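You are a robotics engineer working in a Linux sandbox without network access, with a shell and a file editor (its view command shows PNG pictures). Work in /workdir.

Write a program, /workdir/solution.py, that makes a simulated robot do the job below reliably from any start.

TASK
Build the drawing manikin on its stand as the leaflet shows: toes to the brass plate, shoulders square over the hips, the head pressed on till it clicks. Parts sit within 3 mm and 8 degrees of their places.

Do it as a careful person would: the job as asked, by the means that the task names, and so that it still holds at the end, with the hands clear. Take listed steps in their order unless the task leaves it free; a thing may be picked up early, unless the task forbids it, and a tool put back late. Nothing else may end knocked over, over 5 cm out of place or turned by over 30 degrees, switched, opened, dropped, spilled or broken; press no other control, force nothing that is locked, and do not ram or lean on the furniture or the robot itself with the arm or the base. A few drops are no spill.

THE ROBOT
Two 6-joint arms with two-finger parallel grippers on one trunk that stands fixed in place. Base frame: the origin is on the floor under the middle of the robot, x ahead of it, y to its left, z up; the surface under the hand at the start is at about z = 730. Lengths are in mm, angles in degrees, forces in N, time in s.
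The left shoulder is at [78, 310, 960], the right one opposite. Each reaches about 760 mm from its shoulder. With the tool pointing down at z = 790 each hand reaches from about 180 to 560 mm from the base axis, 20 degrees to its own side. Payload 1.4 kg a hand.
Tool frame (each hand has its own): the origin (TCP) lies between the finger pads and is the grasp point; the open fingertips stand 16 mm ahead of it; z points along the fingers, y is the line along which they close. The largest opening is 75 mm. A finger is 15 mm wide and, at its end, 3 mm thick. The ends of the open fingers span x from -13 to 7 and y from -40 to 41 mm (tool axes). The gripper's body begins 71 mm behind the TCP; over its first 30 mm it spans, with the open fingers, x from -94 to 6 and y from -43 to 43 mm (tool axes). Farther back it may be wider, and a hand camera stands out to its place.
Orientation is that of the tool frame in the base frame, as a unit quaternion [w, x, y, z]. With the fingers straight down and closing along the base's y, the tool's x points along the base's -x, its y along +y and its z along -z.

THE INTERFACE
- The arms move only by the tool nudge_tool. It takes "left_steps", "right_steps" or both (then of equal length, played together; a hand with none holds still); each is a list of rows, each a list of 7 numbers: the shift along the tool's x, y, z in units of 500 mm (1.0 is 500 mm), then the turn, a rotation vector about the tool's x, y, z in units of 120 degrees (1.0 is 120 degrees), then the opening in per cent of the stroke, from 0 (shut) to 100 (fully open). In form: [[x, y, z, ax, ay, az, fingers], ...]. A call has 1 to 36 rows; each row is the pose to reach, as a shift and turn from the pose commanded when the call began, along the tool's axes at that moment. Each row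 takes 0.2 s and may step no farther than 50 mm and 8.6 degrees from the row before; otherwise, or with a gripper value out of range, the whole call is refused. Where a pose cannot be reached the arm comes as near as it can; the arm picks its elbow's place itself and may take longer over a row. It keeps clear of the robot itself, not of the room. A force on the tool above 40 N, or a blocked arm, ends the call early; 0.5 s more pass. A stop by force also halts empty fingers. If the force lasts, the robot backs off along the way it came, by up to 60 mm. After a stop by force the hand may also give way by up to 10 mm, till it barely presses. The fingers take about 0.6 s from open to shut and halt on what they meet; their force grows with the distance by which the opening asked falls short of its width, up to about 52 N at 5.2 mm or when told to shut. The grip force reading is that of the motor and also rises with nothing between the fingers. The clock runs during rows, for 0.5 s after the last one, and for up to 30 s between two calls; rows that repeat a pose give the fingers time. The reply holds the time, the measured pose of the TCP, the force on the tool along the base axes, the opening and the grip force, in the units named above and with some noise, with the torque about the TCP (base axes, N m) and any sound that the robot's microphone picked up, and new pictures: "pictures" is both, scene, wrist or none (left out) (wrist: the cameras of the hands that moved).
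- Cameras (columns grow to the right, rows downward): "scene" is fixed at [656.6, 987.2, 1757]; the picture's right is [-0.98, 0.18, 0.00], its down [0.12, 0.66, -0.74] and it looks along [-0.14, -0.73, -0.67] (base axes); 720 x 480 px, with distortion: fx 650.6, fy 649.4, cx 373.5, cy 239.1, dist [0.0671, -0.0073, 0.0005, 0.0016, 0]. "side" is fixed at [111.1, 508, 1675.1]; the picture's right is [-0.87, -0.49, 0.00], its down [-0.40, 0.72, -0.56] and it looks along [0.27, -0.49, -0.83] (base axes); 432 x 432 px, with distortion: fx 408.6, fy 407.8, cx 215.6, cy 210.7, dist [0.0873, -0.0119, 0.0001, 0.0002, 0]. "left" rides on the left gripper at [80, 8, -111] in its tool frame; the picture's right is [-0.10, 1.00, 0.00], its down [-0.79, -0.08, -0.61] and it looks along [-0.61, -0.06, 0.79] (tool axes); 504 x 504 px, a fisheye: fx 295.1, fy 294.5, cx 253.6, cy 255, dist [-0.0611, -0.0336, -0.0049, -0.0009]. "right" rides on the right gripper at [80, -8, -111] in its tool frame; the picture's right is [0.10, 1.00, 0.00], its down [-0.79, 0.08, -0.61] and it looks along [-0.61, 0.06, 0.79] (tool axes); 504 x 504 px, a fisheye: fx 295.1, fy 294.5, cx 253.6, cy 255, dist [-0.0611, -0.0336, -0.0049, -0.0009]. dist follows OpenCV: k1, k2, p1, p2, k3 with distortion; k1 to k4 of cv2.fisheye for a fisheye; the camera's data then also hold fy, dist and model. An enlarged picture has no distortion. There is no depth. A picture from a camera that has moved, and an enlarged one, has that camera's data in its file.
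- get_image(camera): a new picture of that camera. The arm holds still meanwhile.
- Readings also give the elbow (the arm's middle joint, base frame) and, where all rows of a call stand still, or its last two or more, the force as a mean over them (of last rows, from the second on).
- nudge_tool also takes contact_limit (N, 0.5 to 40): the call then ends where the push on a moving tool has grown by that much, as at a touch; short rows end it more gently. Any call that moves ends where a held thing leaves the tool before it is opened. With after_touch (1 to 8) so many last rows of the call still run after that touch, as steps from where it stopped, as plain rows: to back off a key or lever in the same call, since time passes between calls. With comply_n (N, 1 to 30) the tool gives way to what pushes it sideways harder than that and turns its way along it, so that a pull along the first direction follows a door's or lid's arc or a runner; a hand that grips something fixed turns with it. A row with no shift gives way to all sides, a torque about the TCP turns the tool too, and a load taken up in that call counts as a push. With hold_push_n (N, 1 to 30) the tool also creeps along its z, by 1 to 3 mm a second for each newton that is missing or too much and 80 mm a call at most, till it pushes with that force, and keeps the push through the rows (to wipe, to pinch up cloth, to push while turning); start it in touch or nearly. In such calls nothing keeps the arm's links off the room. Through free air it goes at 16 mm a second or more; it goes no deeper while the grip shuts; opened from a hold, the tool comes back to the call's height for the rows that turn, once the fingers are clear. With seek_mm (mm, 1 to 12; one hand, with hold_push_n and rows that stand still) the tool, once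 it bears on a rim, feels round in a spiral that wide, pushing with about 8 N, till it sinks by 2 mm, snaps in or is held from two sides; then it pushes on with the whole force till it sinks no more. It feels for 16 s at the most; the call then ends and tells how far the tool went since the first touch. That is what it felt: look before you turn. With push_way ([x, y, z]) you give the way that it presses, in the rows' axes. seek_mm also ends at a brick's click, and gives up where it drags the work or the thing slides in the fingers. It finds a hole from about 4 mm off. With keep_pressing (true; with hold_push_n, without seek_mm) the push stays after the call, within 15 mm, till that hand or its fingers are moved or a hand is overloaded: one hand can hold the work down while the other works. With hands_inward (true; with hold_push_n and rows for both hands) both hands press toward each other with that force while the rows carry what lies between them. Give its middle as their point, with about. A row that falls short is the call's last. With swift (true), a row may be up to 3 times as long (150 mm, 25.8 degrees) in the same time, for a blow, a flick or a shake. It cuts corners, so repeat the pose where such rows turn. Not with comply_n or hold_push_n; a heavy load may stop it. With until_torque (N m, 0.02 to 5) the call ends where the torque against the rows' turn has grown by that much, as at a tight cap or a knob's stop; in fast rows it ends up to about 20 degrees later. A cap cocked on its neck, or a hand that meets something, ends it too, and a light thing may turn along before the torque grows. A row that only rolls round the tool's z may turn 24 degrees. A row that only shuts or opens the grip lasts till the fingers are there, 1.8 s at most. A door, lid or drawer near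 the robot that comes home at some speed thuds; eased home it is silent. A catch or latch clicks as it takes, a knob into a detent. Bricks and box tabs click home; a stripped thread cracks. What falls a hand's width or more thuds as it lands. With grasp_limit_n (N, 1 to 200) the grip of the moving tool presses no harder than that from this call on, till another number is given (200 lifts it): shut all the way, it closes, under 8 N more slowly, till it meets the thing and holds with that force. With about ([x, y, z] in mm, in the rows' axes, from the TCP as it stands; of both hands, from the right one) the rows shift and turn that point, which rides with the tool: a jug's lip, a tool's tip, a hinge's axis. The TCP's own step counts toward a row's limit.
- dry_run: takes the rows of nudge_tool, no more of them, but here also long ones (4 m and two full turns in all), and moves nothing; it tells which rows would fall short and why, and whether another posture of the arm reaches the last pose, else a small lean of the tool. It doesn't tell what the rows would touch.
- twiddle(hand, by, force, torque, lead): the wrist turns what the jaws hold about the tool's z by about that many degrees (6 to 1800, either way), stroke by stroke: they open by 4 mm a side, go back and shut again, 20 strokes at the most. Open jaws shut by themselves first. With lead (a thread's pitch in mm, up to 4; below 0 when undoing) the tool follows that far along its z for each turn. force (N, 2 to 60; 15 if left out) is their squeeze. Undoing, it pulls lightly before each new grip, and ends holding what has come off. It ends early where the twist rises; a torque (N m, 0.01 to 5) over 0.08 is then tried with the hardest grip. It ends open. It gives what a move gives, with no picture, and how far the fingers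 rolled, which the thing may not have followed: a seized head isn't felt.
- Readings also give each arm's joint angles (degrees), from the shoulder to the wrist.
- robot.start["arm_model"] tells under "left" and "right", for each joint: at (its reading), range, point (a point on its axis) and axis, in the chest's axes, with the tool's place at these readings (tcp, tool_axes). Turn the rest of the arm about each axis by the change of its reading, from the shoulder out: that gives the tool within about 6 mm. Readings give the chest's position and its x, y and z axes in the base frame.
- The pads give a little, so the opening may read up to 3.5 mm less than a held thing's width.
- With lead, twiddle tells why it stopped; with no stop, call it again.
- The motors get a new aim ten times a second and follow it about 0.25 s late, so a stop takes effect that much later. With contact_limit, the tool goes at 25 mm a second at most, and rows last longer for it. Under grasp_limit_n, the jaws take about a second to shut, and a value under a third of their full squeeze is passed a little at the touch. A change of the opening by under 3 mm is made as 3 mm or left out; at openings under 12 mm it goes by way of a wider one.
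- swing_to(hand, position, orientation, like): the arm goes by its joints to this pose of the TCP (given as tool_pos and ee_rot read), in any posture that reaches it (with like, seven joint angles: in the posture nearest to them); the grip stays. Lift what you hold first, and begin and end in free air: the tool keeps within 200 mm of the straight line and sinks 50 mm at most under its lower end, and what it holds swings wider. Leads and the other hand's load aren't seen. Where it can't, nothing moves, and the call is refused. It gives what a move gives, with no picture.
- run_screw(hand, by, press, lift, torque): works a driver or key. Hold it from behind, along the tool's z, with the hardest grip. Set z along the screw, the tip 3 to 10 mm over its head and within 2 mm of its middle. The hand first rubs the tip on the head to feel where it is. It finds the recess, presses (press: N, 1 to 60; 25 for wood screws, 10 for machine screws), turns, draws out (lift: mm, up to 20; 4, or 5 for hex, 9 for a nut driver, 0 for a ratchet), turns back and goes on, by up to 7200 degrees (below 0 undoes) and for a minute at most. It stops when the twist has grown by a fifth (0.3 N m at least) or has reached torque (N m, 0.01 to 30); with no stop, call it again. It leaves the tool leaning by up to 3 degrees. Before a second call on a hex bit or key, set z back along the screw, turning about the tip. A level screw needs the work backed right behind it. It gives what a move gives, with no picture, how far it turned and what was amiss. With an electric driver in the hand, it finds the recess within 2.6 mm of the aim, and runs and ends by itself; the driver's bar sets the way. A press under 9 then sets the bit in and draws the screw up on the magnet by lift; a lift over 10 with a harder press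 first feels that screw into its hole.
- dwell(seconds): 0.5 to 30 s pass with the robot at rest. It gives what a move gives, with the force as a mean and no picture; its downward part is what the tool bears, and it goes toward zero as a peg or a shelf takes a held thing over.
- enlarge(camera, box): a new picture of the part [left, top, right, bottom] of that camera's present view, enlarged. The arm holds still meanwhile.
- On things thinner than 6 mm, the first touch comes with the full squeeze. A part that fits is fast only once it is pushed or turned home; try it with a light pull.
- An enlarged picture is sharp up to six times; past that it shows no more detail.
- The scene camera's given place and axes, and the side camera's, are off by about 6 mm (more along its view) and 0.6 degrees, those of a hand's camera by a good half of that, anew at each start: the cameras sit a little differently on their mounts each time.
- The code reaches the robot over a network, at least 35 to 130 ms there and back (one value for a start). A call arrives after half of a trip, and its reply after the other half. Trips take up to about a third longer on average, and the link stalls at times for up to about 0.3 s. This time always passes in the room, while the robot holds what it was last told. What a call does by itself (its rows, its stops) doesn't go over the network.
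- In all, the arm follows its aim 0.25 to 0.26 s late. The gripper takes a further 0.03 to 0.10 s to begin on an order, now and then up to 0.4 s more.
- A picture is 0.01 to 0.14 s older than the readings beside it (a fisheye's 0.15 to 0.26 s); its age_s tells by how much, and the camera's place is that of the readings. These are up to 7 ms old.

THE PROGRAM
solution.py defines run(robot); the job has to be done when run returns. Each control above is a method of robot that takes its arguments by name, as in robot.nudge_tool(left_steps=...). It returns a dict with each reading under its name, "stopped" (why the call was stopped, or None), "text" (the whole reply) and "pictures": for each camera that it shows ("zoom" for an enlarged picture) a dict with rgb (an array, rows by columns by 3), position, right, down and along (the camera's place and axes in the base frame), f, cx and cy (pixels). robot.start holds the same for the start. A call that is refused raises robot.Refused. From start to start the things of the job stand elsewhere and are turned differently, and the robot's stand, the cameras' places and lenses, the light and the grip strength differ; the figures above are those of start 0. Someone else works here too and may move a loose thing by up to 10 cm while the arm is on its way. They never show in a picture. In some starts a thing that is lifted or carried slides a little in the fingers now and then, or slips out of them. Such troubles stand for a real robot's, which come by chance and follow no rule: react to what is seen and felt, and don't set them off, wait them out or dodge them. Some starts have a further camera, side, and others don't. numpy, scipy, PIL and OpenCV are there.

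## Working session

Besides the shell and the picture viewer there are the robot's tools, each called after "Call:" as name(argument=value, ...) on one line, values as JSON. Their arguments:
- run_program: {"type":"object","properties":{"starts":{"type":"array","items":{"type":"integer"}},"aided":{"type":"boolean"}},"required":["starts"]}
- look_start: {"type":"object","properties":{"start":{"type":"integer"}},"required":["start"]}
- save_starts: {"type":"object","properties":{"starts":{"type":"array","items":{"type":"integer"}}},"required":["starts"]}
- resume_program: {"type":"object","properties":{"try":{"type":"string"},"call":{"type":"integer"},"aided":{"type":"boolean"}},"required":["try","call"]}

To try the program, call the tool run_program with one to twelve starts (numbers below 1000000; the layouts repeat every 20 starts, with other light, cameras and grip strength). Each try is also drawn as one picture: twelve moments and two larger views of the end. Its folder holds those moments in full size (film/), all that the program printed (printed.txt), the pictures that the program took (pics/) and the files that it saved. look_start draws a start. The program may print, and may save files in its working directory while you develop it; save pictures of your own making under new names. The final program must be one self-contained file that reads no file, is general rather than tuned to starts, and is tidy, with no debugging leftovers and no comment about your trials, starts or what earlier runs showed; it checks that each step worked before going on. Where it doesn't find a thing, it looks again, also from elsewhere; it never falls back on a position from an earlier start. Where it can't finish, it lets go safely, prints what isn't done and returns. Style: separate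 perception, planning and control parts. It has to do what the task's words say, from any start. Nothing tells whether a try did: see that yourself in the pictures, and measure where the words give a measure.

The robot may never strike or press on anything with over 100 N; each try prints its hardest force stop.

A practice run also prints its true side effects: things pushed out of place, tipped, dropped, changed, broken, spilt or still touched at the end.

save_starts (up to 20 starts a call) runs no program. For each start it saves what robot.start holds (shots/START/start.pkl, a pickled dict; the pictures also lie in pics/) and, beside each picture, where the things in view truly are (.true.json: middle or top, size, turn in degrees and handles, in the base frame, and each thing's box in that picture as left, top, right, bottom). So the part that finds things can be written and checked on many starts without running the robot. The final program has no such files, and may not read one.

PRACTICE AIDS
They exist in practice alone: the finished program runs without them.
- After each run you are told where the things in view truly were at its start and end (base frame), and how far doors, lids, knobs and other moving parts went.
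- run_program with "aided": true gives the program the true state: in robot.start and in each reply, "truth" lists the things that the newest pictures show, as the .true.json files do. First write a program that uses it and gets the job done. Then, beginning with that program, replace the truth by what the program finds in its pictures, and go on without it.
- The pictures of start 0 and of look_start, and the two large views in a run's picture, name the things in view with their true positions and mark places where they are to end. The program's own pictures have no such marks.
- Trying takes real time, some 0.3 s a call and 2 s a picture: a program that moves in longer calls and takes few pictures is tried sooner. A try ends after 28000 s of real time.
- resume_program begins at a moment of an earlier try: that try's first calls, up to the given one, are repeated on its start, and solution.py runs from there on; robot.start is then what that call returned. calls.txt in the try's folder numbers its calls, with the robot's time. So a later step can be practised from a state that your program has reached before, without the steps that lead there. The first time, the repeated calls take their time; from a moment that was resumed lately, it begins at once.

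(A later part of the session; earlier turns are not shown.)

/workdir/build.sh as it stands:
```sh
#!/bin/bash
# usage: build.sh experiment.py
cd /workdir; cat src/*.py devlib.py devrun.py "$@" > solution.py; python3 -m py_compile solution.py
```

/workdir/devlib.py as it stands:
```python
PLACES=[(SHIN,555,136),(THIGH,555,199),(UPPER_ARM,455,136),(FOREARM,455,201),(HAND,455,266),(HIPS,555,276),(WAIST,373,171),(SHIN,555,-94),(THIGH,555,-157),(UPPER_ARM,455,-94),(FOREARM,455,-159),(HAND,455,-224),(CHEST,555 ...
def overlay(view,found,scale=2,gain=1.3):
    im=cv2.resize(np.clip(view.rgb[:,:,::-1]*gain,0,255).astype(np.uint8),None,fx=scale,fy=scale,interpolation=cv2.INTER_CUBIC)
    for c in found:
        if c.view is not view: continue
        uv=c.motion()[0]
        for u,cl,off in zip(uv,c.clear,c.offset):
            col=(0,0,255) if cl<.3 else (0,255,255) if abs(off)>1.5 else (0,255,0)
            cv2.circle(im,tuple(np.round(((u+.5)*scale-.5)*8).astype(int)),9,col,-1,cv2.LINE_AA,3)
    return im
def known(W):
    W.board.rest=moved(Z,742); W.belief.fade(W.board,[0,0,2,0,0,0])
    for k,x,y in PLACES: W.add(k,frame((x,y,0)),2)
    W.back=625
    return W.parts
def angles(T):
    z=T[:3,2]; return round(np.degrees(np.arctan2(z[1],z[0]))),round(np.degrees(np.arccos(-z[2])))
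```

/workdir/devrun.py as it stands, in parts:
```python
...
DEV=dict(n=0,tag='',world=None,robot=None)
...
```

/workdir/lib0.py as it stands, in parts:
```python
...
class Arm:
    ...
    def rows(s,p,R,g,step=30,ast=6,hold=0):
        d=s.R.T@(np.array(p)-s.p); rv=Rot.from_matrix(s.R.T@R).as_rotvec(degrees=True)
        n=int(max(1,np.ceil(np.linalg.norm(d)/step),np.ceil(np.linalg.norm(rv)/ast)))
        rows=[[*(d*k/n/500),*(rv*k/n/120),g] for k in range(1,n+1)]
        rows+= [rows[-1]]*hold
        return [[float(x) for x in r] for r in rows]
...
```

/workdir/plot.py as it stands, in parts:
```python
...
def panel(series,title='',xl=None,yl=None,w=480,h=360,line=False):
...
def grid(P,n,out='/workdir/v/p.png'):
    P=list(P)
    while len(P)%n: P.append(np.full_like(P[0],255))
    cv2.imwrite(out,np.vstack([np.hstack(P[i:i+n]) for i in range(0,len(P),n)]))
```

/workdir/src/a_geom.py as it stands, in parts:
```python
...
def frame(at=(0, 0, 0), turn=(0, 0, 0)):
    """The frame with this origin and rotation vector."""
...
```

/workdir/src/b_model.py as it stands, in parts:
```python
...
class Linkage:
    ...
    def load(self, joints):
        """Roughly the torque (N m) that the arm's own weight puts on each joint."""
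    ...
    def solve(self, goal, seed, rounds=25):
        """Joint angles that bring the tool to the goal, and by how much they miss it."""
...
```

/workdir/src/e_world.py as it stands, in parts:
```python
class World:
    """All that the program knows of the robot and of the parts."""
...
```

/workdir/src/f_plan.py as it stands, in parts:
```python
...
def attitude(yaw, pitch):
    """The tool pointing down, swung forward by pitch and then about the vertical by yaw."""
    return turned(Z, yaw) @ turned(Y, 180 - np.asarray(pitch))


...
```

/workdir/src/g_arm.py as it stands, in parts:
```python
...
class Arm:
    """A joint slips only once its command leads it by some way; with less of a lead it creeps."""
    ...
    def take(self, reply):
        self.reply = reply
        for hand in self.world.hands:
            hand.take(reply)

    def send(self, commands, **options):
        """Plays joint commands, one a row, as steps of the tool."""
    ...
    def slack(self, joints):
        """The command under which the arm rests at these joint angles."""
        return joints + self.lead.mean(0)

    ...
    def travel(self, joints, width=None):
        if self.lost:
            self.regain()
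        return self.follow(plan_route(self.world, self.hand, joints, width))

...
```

View /workdir/runs/010_start1/film.png

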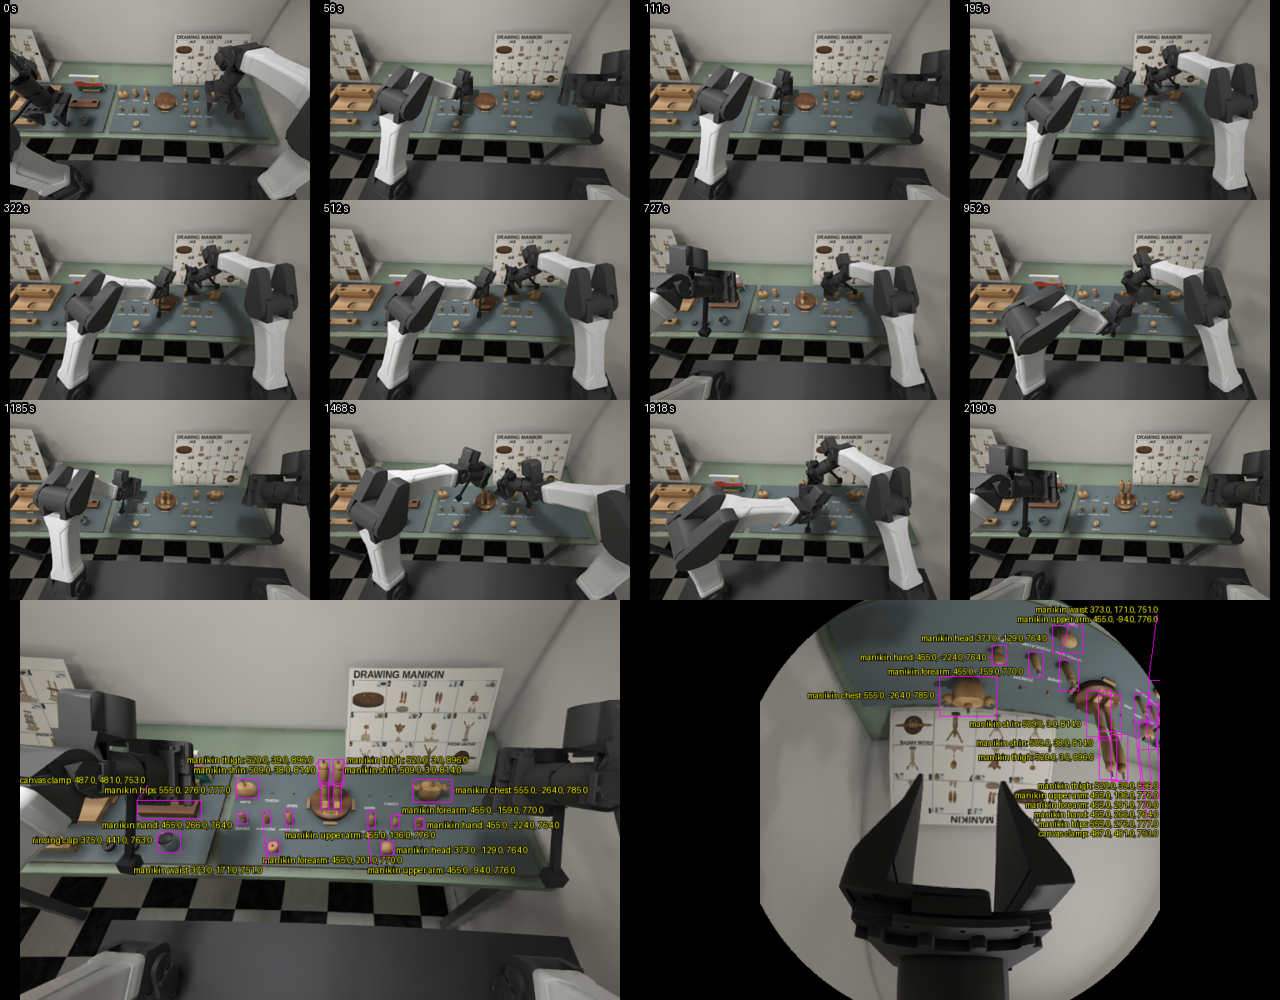

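```bash
cd /workdir; for r in runs/00[346]_start1; do echo $r; sed -n '/^def run/,$p' $r/solution.py | head -40; done | cut -c1-220 | tail -75; head -30 runs/006_start1/printed.txt | cut -c1-200
```

```text
runs/003_start1
def run(robot):
    A=Arm(robot,'right'); B=Arm(robot,'left')
    r=A.go([250,-430,1000],DOWN)
    print(r['text'])
    for i,(x0,x1) in enumerate([(385,490),(480,585)]):
        for j,(y0,y1) in enumerate([(75,145),(140,210)]):
            save(f'z_leaf{i}{j}', robot.enlarge(camera='scene', box=[x0,y0,x1,y1]))
    save('z_right', robot.enlarge(camera='scene', box=[400,195,510,275]))
    save('z_right2', robot.enlarge(camera='scene', box=[430,195,540,275]))
    save('z_right3', robot.enlarge(camera='scene', box=[400,250,510,330]))
    r=A.go([380,-180,930],DOWN,pictures='wrist')
    save('w1',r,'right')
    r=robot.enlarge(camera='right', box=[152,152,352,352]);save('w1z',r); print(r['text'], {k:v for k,v in r['pictures']['zoom'].items() if k!='rgb'})
    r=robot.enlarge(camera='right', box=[152,52,352,252]);save('w1z2',r); print(r['text'], {k:v for k,v in r['pictures']['zoom'].items() if k!='rgb'})
    r=robot.enlarge(camera='right', box=[352,152,452,252]);save('w1z3',r); print(r['text'], {k:v for k,v in r['pictures']['zoom'].items() if k!='rgb'})
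    r=A.go([380,-180,930],Rz(180)@DOWN@np.eye(3),pictures='wrist') if False else None
    print(robot.dry_run(right_steps=A.rows([400,-180,850],Ry(-90)@DOWN,100,step=1000,ast=1000)))
runs/004_start1
def run(robot):
    np.set_printoptions(precision=2,suppress=True,linewidth=200)
    A=Arm(robot,'right'); k=Kin(robot.start,'right')
    t0=time.time()
    A.go([440,-50,940],Rz(35)@Ry(-45)@DOWN,pictures='none')
    q0,_=k.ik(A.p,A.R,k.at)
    log=[]
    def rec(r,qc,tag):
        p=np.array(r['right_tool_pos']);R=q2R(r['right_ee_rot'])
        qm=np.array(r['right_joint angles'])[IDX]
        q,_=k.ik(p,R,qm)
        log.append((tag,r['time_s'],qc.copy(),qm,q,p,r['right_wrist_force'],r['right_ft_torque']))
        print(tag,r['time_s'],'cmd',qc-q0,'err',q-qc,'perr',p-k.fk(qc)[0],r['right_wrist_force'])
    def goq(q,tag):
        p,R=k.fk(q)
        rows=A.rows(p,R,100)
        r=robot.nudge_tool(right_steps=rows,pictures='none'); A.p=p;A.R=R
        rec(r,q,tag)
    rec(A.last,q0,'init')
    for d in [0.5,0.5,1,2,4,8,16]:
        rec(robot.dwell(seconds=d),q0,'dw')
    for sg in [1,-1]:
        goq(q0+sg*4,'step')
        for d in [0.5,0.5,1,2,4,8]:
            rec(robot.dwell(seconds=d),q0+sg*4,'dw')
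    for a in list(np.arange(-4,0.1,0.25))+list(np.arange(0,-4,-0.25)):
        goq(q0+a,'ramp')
    print(time.time()-t0)
    print(robot.dwell(seconds=0.5)['text'])
    pickle.dump(log,open('log.pkl','wb'))
runs/006_start1
def run(robot):
    rng=np.random.default_rng(0)
    A=Arm(robot,'right')
    for P,R in [([500,21,900],ori(35,45)),([500,21,1080],ori(25,60))]:
        A.move(P,R); A.move(P,R)
        q0=A.q.copy()
        for i in range(110):
            n=1 if i%2==0 else 2
            sg=np.where(np.abs(A.q-q0)>1.5,np.sign(q0-A.q),rng.choice([-1,1],6))
            a=sg*A.d*rng.uniform(0.9,2.6 if n==1 else 1.9,6)
            qb=A.q.copy()
            A.send([qb+a]*n+[qb])
            LOG[-1]['tag']=('pulse',n,a)
    pickle.dump(LOG,open('log.pkl','wb'))
right to [500.  21. 900.] err [-2.1 -2.4 -1.5] qerr [-0.05 -0.31  0.59  0.18  0.13  0.24] F [0.4 0.2 0.3] w 75.1
right to [500.  21. 900.] err [-1.7 -2.1 -1.1] qerr [-0.03 -0.27  0.47  0.19  0.16  0.13] F [-1.8 -1.   0.4] w 75.1
right to [ 500.   21. 1080.] err [ 0.1  0.2 -6.4] qerr [ 0.02  0.31  0.59 -0.3  -0.03 -0.27] F [0.6 0.6 0.4] w 75.1
right to [ 500.   21. 1080.] err [ 0.  -0.2 -6.7] qerr [-0.01  0.33  0.57 -0.18 -0.04 -0.26] F [-3.4 -2.7 -3.9] w 75.1
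```

```bash
cd /workdir; head -22 runs/004_start1/printed.txt | cut -c1-170; cat > x2.py <<'E'
def run(robot):
    W=DEV['world']=World(robot.start); B=W.belief; P=known(W); L=[]
    rng=np.random.default_rng(1)
    h=W.hands[1]; a=Arm(robot,W,h)
    for at,y,p in(((520,3,900),75,40),((520,10,1050),30,55)):
        a.travel(h.solve(frame(at)@attitude(y,p),h.home)[0])
        for i in range(40):
            u=rng.uniform(-1,1,6)*(a.lead[0]-a.lead[1])/2
            q0=h.joints; t0=a.reply['time_s']; c=a.slack(q0)+u
            if i%2: a.send([c]*30)
            else:
                a.send([c]); L.append((2,u,c-q0,h.joints-q0,a.reply['time_s']-t0)); q0=h.joints; t0=a.reply['time_s']
                a.take(robot.dwell(seconds=6))
            L.append((i%2,u,c-q0,h.joints-q0,a.reply['time_s']-t0))
    pickle.dump(L,open('L.pkl','wb'))
E
./build.sh x2.py
```

```text
right cmd [440. -50. 940.] err [-2.2 -4.8  1. ] rot err [-0.44  1.91 -1.97] F [3.4, 1.6, 2.1] w 75.1 J [32.7, 12.3, 0.0, 107.9, 16.6, 89.3, 0.3] None
init 2.6 cmd [0. 0. 0. 0. 0. 0.] err [-0.26  0.07 -1.35  3.09  0.71  1.69] perr [-2.2 -4.8  1. ] [3.4, 1.6, 2.1]
dw 3.6 cmd [0. 0. 0. 0. 0. 0.] err [-0.1   0.07 -1.35  1.77  0.73  0.94] perr [ 1.4 -1.7  4.1] [2.6, 0.9, 1.8]
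dw 4.7 cmd [0. 0. 0. 0. 0. 0.] err [-0.08  0.07 -1.33  1.75  0.75  0.95] perr [ 1.3 -1.6  4. ] [2.7, 1.5, 1.8]
dw 6.2 cmd [0. 0. 0. 0. 0. 0.] err [-0.08  0.12 -1.4   1.89  0.67  0.86] perr [ 1.1 -1.6  3.8] [2.7, 1.3, 1.8]
dw 8.8 cmd [0. 0. 0. 0. 0. 0.] err [-0.06  0.09 -1.25  1.76  0.69  0.88] perr [ 0.8 -1.6  3.3] [2.7, 1.5, 1.8]
dw 13.4 cmd [0. 0. 0. 0. 0. 0.] err [ 0.01  0.08 -1.11  1.68  0.79  0.78] perr [ 0.4 -1.7  2.7] [2.7, 1.3, 2.0]
dw 21.9 cmd [0. 0. 0. 0. 0. 0.] err [ 0.08  0.12 -1.03  1.66  0.82  0.84] perr [-0.2 -1.4  1.9] [1.8, 0.9, 0.9]
dw 38.5 cmd [0. 0. 0. 0. 0. 0.] err [ 0.09  0.03 -0.71  1.51  0.65  0.8 ] perr [-1.3 -1.5  0.8] [0.7, 0.5, 1.0]
step 39.7 cmd [4. 4. 4. 4. 4. 4.] err [-0.26 -1.12 -1.09 -0.67 -1.06 -1.08] perr [ 8.01  6.47 15.21] [0.9, -1.0, 1.7]
dw 40.7 cmd [4. 4. 4. 4. 4. 4.] err [-0.27 -1.18 -0.96 -0.71 -0.82 -0.67] perr [ 7.91  5.77 14.91] [1.1, -0.4, 2.6]
dw 41.8 cmd [4. 4. 4. 4. 4. 4.] err [-0.26 -1.18 -0.92 -0.74 -0.82 -0.66] perr [ 7.81  5.77 14.81] [0.5, -0.2, 2.1]
dw 43.3 cmd [4. 4. 4. 4. 4. 4.] err [-0.28 -1.11 -1.01 -0.58 -0.89 -0.73] perr [ 7.61  5.67 14.51] [-0.9, -0.9, 2.8]
dw 45.9 cmd [4. 4. 4. 4. 4. 4.] err [-0.22 -1.12 -0.9  -0.68 -0.85 -0.68] perr [ 7.21  5.87 14.11] [-0.2, -0.6, 1.3]
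dw 50.5 cmd [4. 4. 4. 4. 4. 4.] err [-0.13 -0.97 -1.02 -0.44 -0.64 -0.55] perr [ 6.81  5.67 13.31] [1.2, -0.3, 2.3]
dw 59.0 cmd [4. 4. 4. 4. 4. 4.] err [-0.09 -0.94 -0.8  -0.56 -0.64 -0.47] perr [ 5.91  5.47 12.01] [-0.5, -0.2, 1.5]
step 60.8 cmd [-4. -4. -4. -4. -4. -4.] err [0.22 1.34 1.41 1.71 1.16 0.88] perr [ -8.1   -5.5  -26.23] [-0.7, 1.1, -2.9]
dw 61.8 cmd [-4. -4. -4. -4. -4. -4.] err [0.23 1.29 1.33 1.38 0.89 0.68] perr [ -7.3   -4.2  -24.33] [0.5, 1.4, -2.0]
dw 62.9 cmd [-4. -4. -4. -4. -4. -4.] err [0.18 1.25 1.39 1.24 0.77 0.69] perr [ -7.1   -4.2  -24.03] [-0.1, 0.6, -1.8]
dw 64.4 cmd [-4. -4. -4. -4. -4. -4.] err [0.19 1.25 1.31 1.33 0.78 0.7 ] perr [ -7.1   -4.1  -23.63] [0.5, 1.0, -2.5]
dw 67.0 cmd [-4. -4. -4. -4. -4. -4.] err [0.16 1.22 1.21 1.41 0.74 0.65] perr [ -6.9   -4.2  -22.93] [0.7, 0.6, -2.3]
dw 71.5 cmd [-4. -4. -4. -4. -4. -4.] err [0.13 1.15 1.24 1.19 0.74 0.6 ] perr [ -6.3   -4.2  -22.03] [0.6, 1.3, -2.6]
```

Call:
run_program(starts=[1])

```text
start 1: the program ran to its end; ended at 566 s after 122 calls; force stops 0; side effects: none; picture: runs/011_start1/film.png
truly, at the start (base frame, mm): manikin shin middle [544.0, 136.0, 792.0], turned -90.0 degrees; manikin thigh middle [555.0, 199.0, 788.0], turned -90.0 degrees; manikin upper arm middle [455.0, 136.0, 776.0], turned -90.0 degrees; manikin forearm middle [455.0, 201.0, 770.0], turned -90.0 degrees; manikin hand middle [455.0, 266.0, 764.0], turned -90.0 degrees; manikin shin middle [544.0, -94.0, 792.0], turned -90.0 degrees; manikin thigh middle [555.0, -157.0, 788.0], turned -90.0 degrees; manikin upper arm middle [455.0, -94.0, 776.0], turned -90.0 degrees; manikin forearm middle [455.0, -159.0, 770.0], turned -90.0 degrees; manikin hand middle [455.0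, -224.0, 764.0], turned -90.0 degrees; manikin hips middle [555.0, 276.0, 777.0], turned -90.0 degrees; manikin waist middle [373.0, 171.0, 751.0], turned -90.0 degrees; manikin chest middle [555.0, -264.0, 785.0], turned -90.0 degrees; manikin head middle [373.0, -129.0, 764.0], turned 180.0 degrees; rinsing cup middle [375.0, 441.0, 763.0], turned -90.0 degrees; clamp knob middle [365.0, 536.0, 750.0], turned 180.0 degrees
truly, at the end (base frame, mm): manikin shin middle [544.0, 136.0, 792.0], turned -90.0 degrees; manikin thigh middle [555.0, 199.0, 788.0], turned -90.0 degrees; manikin upper arm middle [455.0, 136.0, 776.0], turned -90.0 degrees; manikin forearm middle [455.0, 201.0, 770.0], turned -90.0 degrees; manikin hand middle [455.0, 266.0, 764.0], turned -90.0 degrees; manikin shin middle [544.0, -94.0, 792.0], turned -90.0 degrees; manikin thigh middle [555.0, -157.0, 788.0], turned -90.0 degrees; manikin upper arm middle [455.0, -94.0, 776.0], turned -90.0 degrees; manikin forearm middle [455.0, -159.0, 770.0], turned -90.0 degrees; manikin hand middle [455.0, -224.0, 764.0], turned -90.0 degrees; manikin hips middle [555.0, 276.0, 777.0], turned -90.0 degrees; manikin waist middle [373.0, 171.0, 751.0], turned -90.0 degrees; manikin chest middle [555.0, -264.0, 785.0], turned -90.0 degrees; manikin head middle [373.0, -129.0, 764.0], turned 180.0 degrees; rinsing cup middle [375.0, 441.0, 763.0], turned -90.0 degrees; clamp knob middle [365.0, 536.0, 750.0], turned 180.0 degrees
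```

```bash
cd /workdir; python3 - <<'E'
import pickle,numpy as np
from plot import *
L=pickle.load(open('runs/011_start1/L.pkl','rb'))
grid([panel([([l[2][j] for l in L if l[0]==m],[l[3][j] for l in L if l[0]==m]) for m in range(3)],f'J{j+1} dwell(b) rows(r) first(g)',yl=(-.25,.25)) for j in range(6)],3)
print([l[4] for l in L[:6]])
E
```

```text
[0.8000000000000007, 6.5, 6.6, 0.8000000000000007, 6.599999999999998, 6.5]
```

View /workdir/v/p.png

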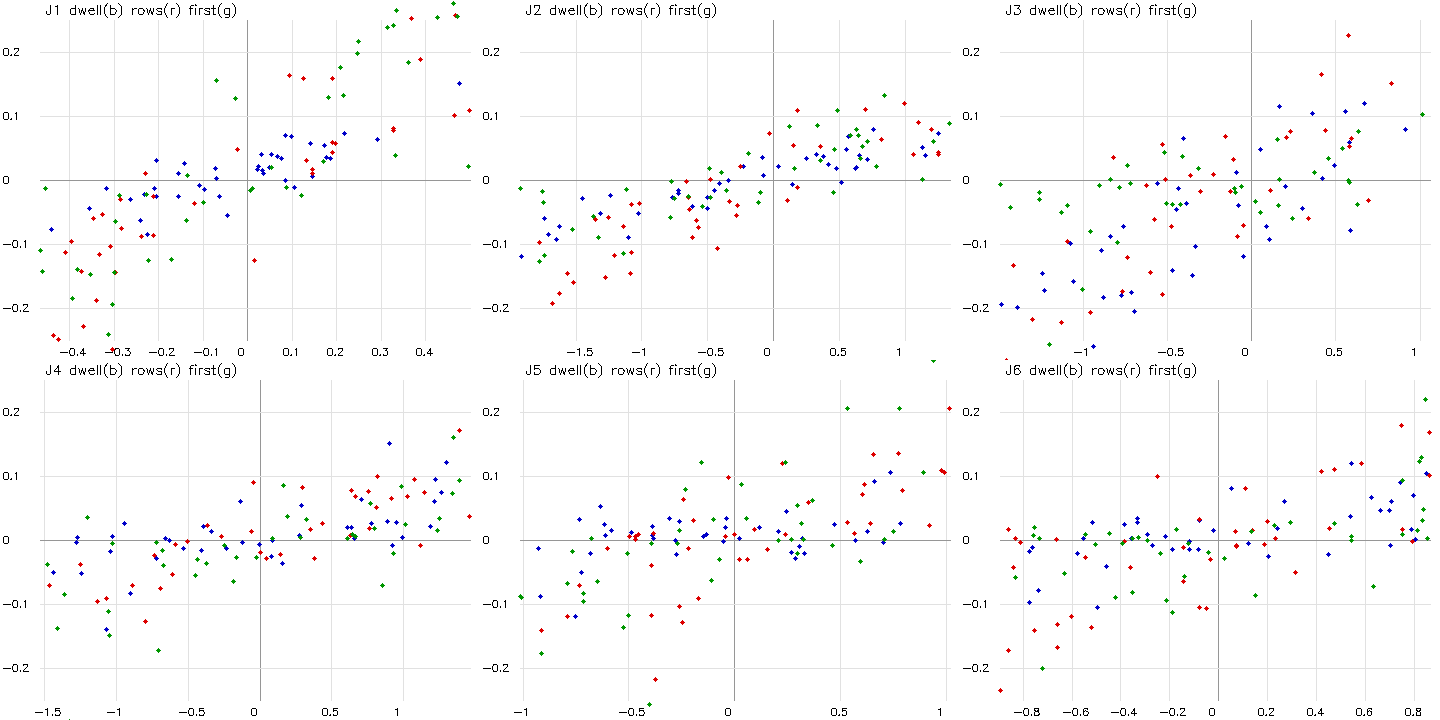

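```bash
cd /workdir; python3 - <<'E'
import pickle,numpy as np
from plot import *
np.set_printoptions(precision=4,suppress=True)
L=pickle.load(open('runs/011_start1/L.pkl','rb'))
prev=np.zeros(6); D=[]
for m,u,e,dq,dt in L:
    D.append((m,e,e-prev if m else np.zeros(6),dq,dt)); prev=e-dq
P=[];Q=[]
for j in range(6):
    A=np.array([[d[2][j],(d[1][j]-d[3][j]/2)*d[4],d[4]] for d in D]); y=np.array([d[3][j] for d in D]); w=np.ones(len(y))
    for _ in range(10):
        x=np.linalg.lstsq(A*w[:,None],y*w,rcond=None)[0]; r=y-A@x; w=1/np.sqrt(1+(r/.04)**2)
    print(j+1,x,'neutral',-x[2]/x[1],np.median(abs(r)))
    m=np.array([d[0] for d in D]); z=y-A[:,1:]@x[1:]
    P.append(panel([(A[m==k,0],z[m==k]) for k in range(3)],f'J{j+1} vs command change',yl=(-.3,.3)))
grid(P,3)
E
```

```text
1 [0.3573 0.0226 0.0019] neutral -0.08437783629194658 0.025837147319661226
2 [0.0385 0.0072 0.0002] neutral -0.032826571047506733 0.016124108494314816
3 [ 0.018   0.0209 -0.0005] neutral 0.025719421886066036 0.04688278315470294
4 [0.0198 0.0052 0.0008] neutral -0.15288723974946306 0.02916113161270479
5 [0.0761 0.002  0.0008] neutral -0.4007455007724312 0.03061223548506723
6 [0.0786 0.0062 0.0012] neutral -0.19861719538217135 0.03390978505289888
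```

View /workdir/v/p.png

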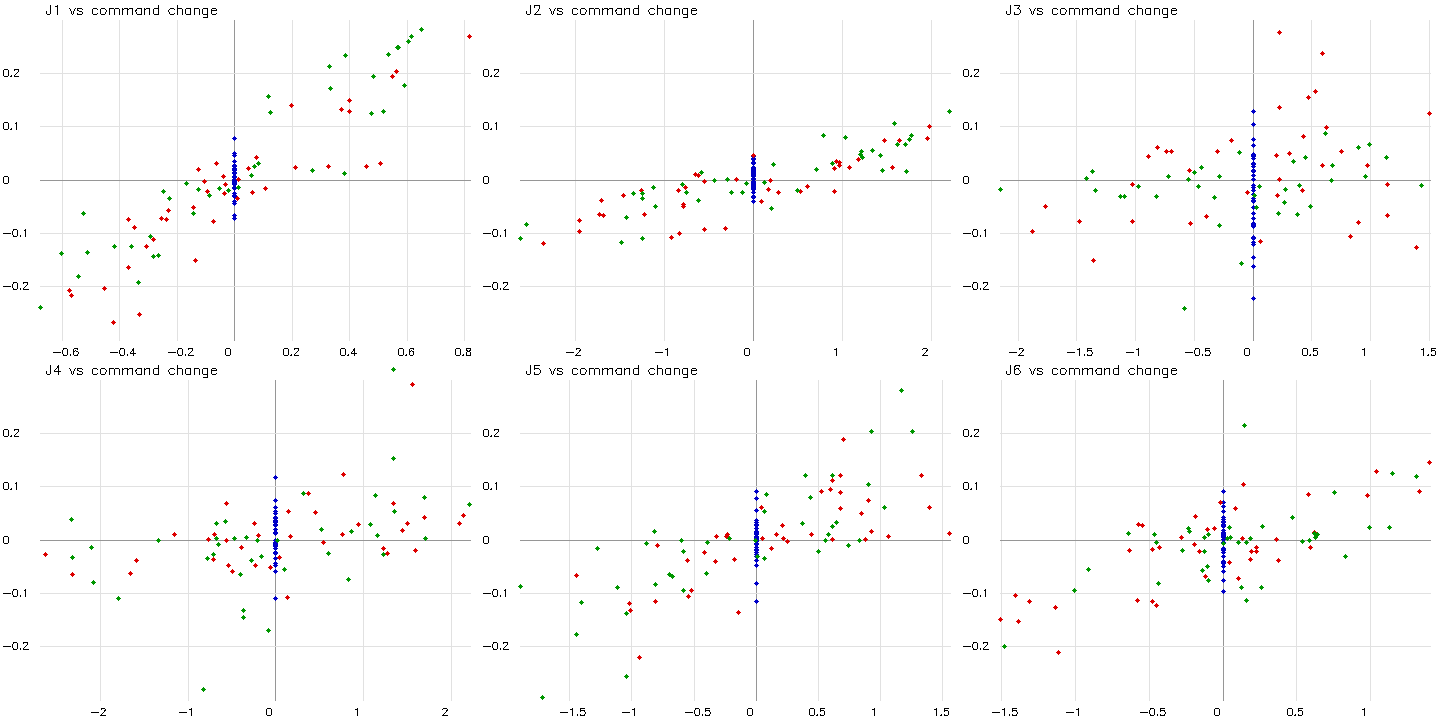

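```bash
cd /workdir && wc -l src/* *.py build.sh && cat src/a_geom.py src/b_model.py
```

```text
    94 src/a_geom.py
   210 src/b_model.py
   186 src/c_vision.py
   239 src/d_belief.py
    19 src/e_world.py
   198 src/f_plan.py
   120 src/g_arm.py
    72 ba.py
     5 dev.py
    17 devlib.py
    43 devrun.py
    50 fing.py
    17 fr.py
    24 kfit.py
    38 kin0.py
    31 lib0.py
    94 lib1.py
    14 mont.py
    23 plot.py
    78 shapes_fit.py
  1141 solution.py
    21 t1.py
    18 t2.py
    13 t3.py
    48 x1.py
    15 x2.py
     3 build.sh
  2831 total
import itertools

import cv2
import numpy as np
from scipy.spatial import cKDTree
from scipy.spatial.transform import Rotation

# ======================================================================================
# Geometry. Frames are 4x4 matrices, or stacks of them; lengths in mm, angles in degrees.
# ======================================================================================

RAD = np.pi / 180
X, Y, Z = np.eye(3)
inv = np.linalg.inv


def frame(at=(0, 0, 0), turn=(0, 0, 0)):
    """The frame with this origin and rotation vector."""
    at, turn = np.broadcast_arrays(np.asarray(at, float), np.asarray(turn, float))
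    T = np.zeros(at.shape[:-1] + (4, 4))
    T[..., :3, :3] = Rotation.from_rotvec(turn.reshape(-1, 3) * RAD).as_matrix().reshape(at.shape + (3,))
    T[..., :3, 3] = at
    T[..., 3, 3] = 1
    return T


def turned(axis, angle):
    return frame(turn=np.multiply.outer(angle, axis))


def moved(axis, length):
    return frame(np.multiply.outer(length, axis))


def twist(T):
    """Shift and rotation vector of a frame."""
    turn = Rotation.from_matrix(T[..., :3, :3].reshape(-1, 3, 3)).as_rotvec(degrees=True)
    return np.concatenate([T[..., :3, 3], turn.reshape(T.shape[:-2] + (3,))], -1)


def apply(T, points):
    return np.asarray(points, float) @ T[:3, :3].T + T[:3, 3]


def origin(T):
    return T[..., :3, 3]


def norm(v):
    return np.linalg.norm(v, axis=-1)


def unit(v):
    return v / np.maximum(norm(v), 1e-9)[..., None]


def ramp(x, low, high):
    """0 at low, 1 at high."""
    return np.clip((x - low) / (high - low), 0, 1)


def adjoint(T):
    """Carries a small motion given in frame T into the frame that T is given in."""
    R = T[:3, :3]
    A = np.zeros((6, 6))
    A[:3, :3] = A[3:, 3:] = R
    A[:3, 3:] = np.cross(origin(T), R.T).T * RAD
    return A


def difference(T, goal):
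    """Shift and turn, along the base axes, from a frame to a goal."""
    return np.concatenate([origin(goal) - origin(T), twist(goal @ inv(T))[..., 3:]], -1)


def between(T, goal, shares):
    steps = np.multiply.outer(shares, difference(T, goal))
    out = frame(turn=steps[..., 3:]) @ T
    out[..., :3, 3] = origin(T) + steps[..., :3]
    return out


def heading(T):
    return np.arctan2(T[..., 1, 0], T[..., 0, 0]) / RAD


def tilt(T):
    return np.arccos(np.clip(T[..., 2, 2], -1, 1)) / RAD


def wrap(angle, period=360):
    return (angle + period / 2) % period - period / 2


# ======================================================================================
# Models: the shapes of the manikin's parts and of the gripper, and the arm's kinematics.
# ======================================================================================

WOOD, STEEL, WALNUT, BRASS, DARK = range(5)


class Shape:
    """A solid made of lofts, each a stack of closed rings of one material."""

    def __init__(self, *lofts, spacing=3.5):
        points, edges, sides, normals, centres, materials, skin = [], [], [], [], [], [], []
        self.cells = []
        first_point = first_face = 0
        for rings, material in lofts:
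            count, around = rings.shape[:2]
            ends = [np.broadcast_to(ring.mean(0), (1, around, 3)) for ring in (rings[0], rings[-1])]
            capped = np.concatenate([ends[0], rings, ends[1]])
            a, d = capped[:-1], capped[1:]
            b, c = np.roll(a, -1, 1), np.roll(d, -1, 1)
            normal = unit(np.cross(c - a, d - b)).reshape(-1, 3)
            centre = ((a + b + c + d) / 4).reshape(-1, 3)
            point = np.arange(count * around).reshape(count, around)
            face = np.arange((count + 1) * around).reshape(count + 1, around)
            edge = np.c_[np.r_[point.ravel(), point[:-1].ravel()],
                         np.r_[np.roll(point, -1, 1).ravel(), point[1:].ravel()]]
            side = np.c_[np.r_[face[:-1].ravel(), np.roll(face[1:-1], 1, 1).ravel()],
                         np.r_[face[1:].ravel(), face[1:-1].ravel()]]
            convex = ((centre[side[:, 1]] - centre[side[:, 0]])
                      * (normal[side[:, 1]] - normal[side[:, 0]])).sum(1) > -1e-9
            points.append(rings.reshape(-1, 3))
            edges.append(edge[convex] + first_point)
            sides.append(side[convex] + first_face)
            normals.append(normal)
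            centres.append(centre)
            materials.append(np.full(convex.sum(), material))
            skin.append(capped)
            self.cells += [(first_point + i * around, first_point + (i + 2) * around, material)
                           for i in range(count - 1)]
            first_point += point.size
            first_face += face.size
        self.points, self.edges, self.sides, self.normals, self.centres, self.materials = map(
            np.concatenate, (points, edges, sides, normals, centres, materials))
        self.middle = (self.points.max(0) + self.points.min(0)) / 2
        self.skin = np.concatenate([covering(rings, spacing) for rings in skin])


def covering(rings, spacing):
    """Points about evenly spread over a loft."""
    def filled(rows):
        longest = norm(np.diff(rows, axis=0)).max(1)
        return np.concatenate([np.linspace(a, b, int(length / spacing * 2) + 1, endpoint=False)
                               for a, b, length in zip(rows, rows[1:], longest)])

    rings = filled(rings).swapaxes(0, 1)
    points = filled(np.r_[rings, rings[:1]]).reshape(-1, 3)
    return points[np.unique(np.round(points / spacing), axis=0, return_index=True)[1]]


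def loft(profile, material=WOOD, square=2.0, at=np.eye(4), around=28):
    """Rings from rows (z, radius) or (z, half depth, half width); square is the superellipse's power."""
    profile = np.asarray(profile, float)
    angle = (np.arange(around) + 0.5) * 2 * np.pi / around
    x, y = (np.sign(f) * np.abs(f) ** (2 / square) for f in (np.cos(angle), np.sin(angle)))
    rings = np.stack([np.outer(profile[:, 1], x), np.outer(profile[:, -1], y),
                      np.outer(profile[:, 0], np.ones(around))], -1)
    return apply(at, rings), material


def ball(centre, radius, low, high, at=np.eye(4)):
    """The slice of a sphere between two heights."""
    angle = np.linspace(*np.arcsin(np.clip((np.array([low, high]) - centre) / radius, -0.995, 0.995)), 8)
    return loft(np.c_[centre + radius * np.sin(angle), radius * np.cos(angle)], at=at)


def pin(seat, length=14):
    return loft([(0, 3), (length - 1.2, 3), (length, 1.8)], STEEL, at=seat, around=16)


def block(sections, material=DARK):
    """Rectangular rings from rows (z, least x, most x, least y, most y)."""
    return np.array([[(x0, y0, z), (x1, y0, z), (x1, y1, z), (x0, y1, z)]
                     for z, x0, x1, y0, y1 in sections], float), material


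class Kind:
    """A kind of part. Its origin is the mouth of its socket, z runs up the socket and x to its back.

    seats: where the next parts' origins come to lie. pin: how far the pins stand out from them.
    period: the turn about z after which it looks the same (0 if round).
    grips: rows (height, how far beyond the TCP its axis lies, width, yaws of the hand or None for any).
    """

    def __init__(self, name, lofts, seats=(), pin_length=14, period=0, grips=()):
        self.name, self.seats, self.pin, self.period, self.grips = name, seats, pin_length, period, grips
        self.shape = Shape(*lofts, *(pin(seat, pin_length) for seat in seats if pin_length))


SHOULDERS = [frame((0, side * 39.0, 52.3), (-side * 30, 0, 0)) for side in (1, -1)]
STAND = Kind("stand", [loft([(6, 60), (17.7, 60), (22.1, 54.7)], WALNUT, around=64),
                       block([(z, -49, -37, -20, 20) for z in (22.1, 22.6)], BRASS)],
             seats=[frame((0, side * 17.7, 22.1)) for side in (1, -1)], period=360)
SHIN = Kind("shin", [loft([(0, 8.92), (15.6, 8.95), (22.3, 7.08), (40.5, 8.86), (57.9, 11.05), (70, 9.67)]),
                     ball(78.13, 9.98, 70, 86),
                     loft([(6.2, 3, 6), (7, 4.75, 7.75), (8.7, 5.5, 8.5), (29.5, 5.5, 8.5), (31.2, 4.75, 7.75),
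                           (32, 3, 6)], square=5, at=frame((0, 0, 5.5), (0, -90, 0)))],
            seats=[moved(Z, 86)], period=360, grips=[(58, 2, 22, None), (58, 8, 22, None)])
THIGH = Kind("thigh", [loft([(0, 9.22), (26.8, 12.05), (51.9, 13.5), (62, 11.54)]), ball(69.26, 11.64, 62, 78.4)],
             seats=[moved(Z, 78.4)], grips=[(49, 2, 27, None), (49, 8, 27, None)])
HIPS = Kind("hips", [loft([(0, 17.04, 29.3), (5.85, 18.46, 32.07), (15.67, 19.13, 31.13), (36.18, 14.29, 25.91)],
                          square=2.49, around=40)],
            seats=[moved(Z, 36.2)], pin_length=34, period=180,
            grips=[(17, 4, 63, (0, 180)), (17, 4, 38, (90, -90))])
WAIST = Kind("waist", [loft([(0, 13.17), (4.9, 15.38), (8.7, 16), (13.5, 15.36), (18.08, 13.2)])],
             seats=[moved(Z, 18.1)], pin_length=0, grips=[(13, 8, 32, None)])
CHEST = Kind("chest", [loft([(0, 14.22, 22.8), (23.76, 18.99, 29.42), (44.78, 20.16, 31.68), (58.7, 18.17, 28.08),
                             (64.24, 8.14, 15.9)], square=2.6, around=40),
                       loft([(64.24, 7.16), (71.8, 7.16)]),
                       *(ball(0, 10.89, -10.89, 7.67, at=shoulder) for shoulder in SHOULDERS)],
             seats=[shoulder @ moved(Z, 7.67) for shoulder in SHOULDERS] + [moved(Z, 71.8)], period=180,
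             grips=[(46, 4, 40, (90, -90, 82, -82))])
HEAD = Kind("head", [loft([(0, 7.07), (3.3, 9.83), (15.78, 14.41), (29.27, 16.09), (37.87, 12.74), (41.24, 8.61),
                           (43.79, 3.18)])], grips=[(26, 2, 32, None)])
UPPER_ARM = Kind("upper arm", [loft([(0, 8.44), (16.6, 9.78), (42.3, 8.15)]), ball(49.1, 7.96, 42.3, 55)],
                 seats=[moved(Z, 55)], grips=[(28, 2, 19, None)])
FOREARM = Kind("forearm", [loft([(0, 7.66), (14, 8.28), (41.8, 5.94)])],
               seats=[moved(Z, 41.8)], grips=[(25, 3, 16, None)])
HAND = Kind("hand", [loft([(0, 6.09), (4.8, 7), (15.85, 6.7)]),
                     loft([(13.85, 2.75, 6.31), (22.2, 5.12, 10.42), (34.16, 5, 10.1), (43.66, 3.17, 5.61)])],
            period=180, grips=[(28, 2, 10, (90, -90)), (28, 2, 21, (0, 180))])

# The gripper, in the tool's frame. Rows of the finger: z, least x, most x, thickness.
FINGER_ROWS = [(-66, -91.5, 6, 24), (-50, -63.1, 5.9, 23.5), (-35, -43.4, 5.3, 17.9), (-20, -32.3, 6, 10.7),
               (-6, -23.4, 5.5, 6.6), (6, -14.7, 6.2, 4.3), (13, -8.1, 6.8, 2.5), (15.7, -5.7, 4, 2.4)]
FINGERS = {side: Shape(block([(z, x0, x1, *sorted((side * 0.4, side * thick))) for z, x0, x1, thick in FINGER_ROWS]),
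                       spacing=5) for side in (1, -1)}
PALM = Shape(block([(z, -94, 6, -45, 45) for z in (-92, -64)]),
             loft([(-160, 31), (-92, 31)], DARK, at=moved(X, -44), around=12),
             block([(z, -14, 66, -9, 9) for z in (-117, -105)]),
             block([(z, 66, 96, -22, 22) for z in (-127, -97)]), spacing=10)
STROKE = 75.0


class Linkage:
    """The six joints of one arm. Every method also takes stacks of joint angles or frames."""

    MOVING = [0, 1, 3, 4, 5, 6]

    def __init__(self, start, side):
        model = start["arm_model"][side]
        chest = frame(start["chest position"])
        chest[:3, :3] = Rotation.from_matrix(np.transpose(start["chest axes"])).as_matrix()
        self.zero, limits, points, axes = (np.array(model[key], float)[self.MOVING]
                                           for key in ("at", "range", "point", "axis"))
        self.low, self.high = limits.T
        self.points, self.axes = apply(chest, points), unit(axes @ chest[:3, :3].T)
        self.screws = np.zeros((6, 4, 4))
        self.screws[:, :3, :3] = np.cross(np.eye(3), self.axes[:, None])
        self.screws[:, :3, 3] = np.cross(self.points, self.axes)
        tool = frame(model["tcp"])
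        tool[:3, :3] = Rotation.from_matrix(np.transpose(model["tool_axes"])).as_matrix()
        self.tool = chest @ tool

    def chain(self, joints):
        """The tool's frame, and a point on and the direction of each joint's axis."""
        T = np.broadcast_to(np.eye(4), joints.shape[:-1] + (4, 4))
        points, axes = [], []
        for i, screw in enumerate(self.screws):
            points.append(T[..., :3, :3] @ self.points[i] + origin(T))
            axes.append(T[..., :3, :3] @ self.axes[i])
            angle = (joints[..., i] - self.zero[i])[..., None, None] * RAD
            T = T @ (np.eye(4) + np.sin(angle) * screw + (1 - np.cos(angle)) * (screw @ screw))
        return T @ self.tool, np.stack(points, -2), np.stack(axes, -2)

    def pose(self, joints):
        return self.chain(joints)[0]

    def jacobian(self, joints, point=(0, 0, 0)):
        """How a point of the tool shifts and turns, along the base axes, per degree of each joint."""
        T, points, axes = self.chain(joints)
        arm = origin(T @ frame(point))[..., None, :] - points
        return np.concatenate([np.cross(axes, arm) * RAD, axes], -1).swapaxes(-1, -2)

    def load(self, joints):
        """Roughly the torque (N m) that the arm's own weight puts on each joint."""
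        T, points, axes = self.chain(joints)
        masses = np.array([0, 0.45, 0.5, 0.4, 0.35, 0.7])
        centres = points.copy()
        centres[..., 1:3, :] = (points[..., 1:3, :] + points[..., 2:4, :]) / 2
        centres[..., 5, :] = origin(T @ frame((-44, 0, -100)))
        carried = np.triu(np.ones((6, 6))) * masses
        moments = carried @ centres - carried.sum(1)[:, None] * points
        return (np.cross(moments, -9.81e-3 * Z) * axes).sum(-1)

    def solve(self, goal, seed, rounds=25):
        """Joint angles that bring the tool to the goal, and by how much they miss it."""
        joints = np.array(np.broadcast_to(seed, goal.shape[:-2] + (6,)))
        weight = np.array([1, 1, 1, 4, 4, 4])
        for _ in range(rounds):
            error = difference(self.pose(joints), goal) * weight
            if np.abs(error).max() < 2e-3:
                break
            J = self.jacobian(joints) * weight[:, None]
            Jt = J.swapaxes(-1, -2)
            step = np.linalg.solve(Jt @ J + 0.02 * np.eye(6), Jt @ error[..., None])[..., 0]
            step /= np.maximum(np.abs(step).max(-1, keepdims=True) / 20, 1)
            joints = np.clip(joints + step, self.low, self.high)
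        return joints, norm(error)
```

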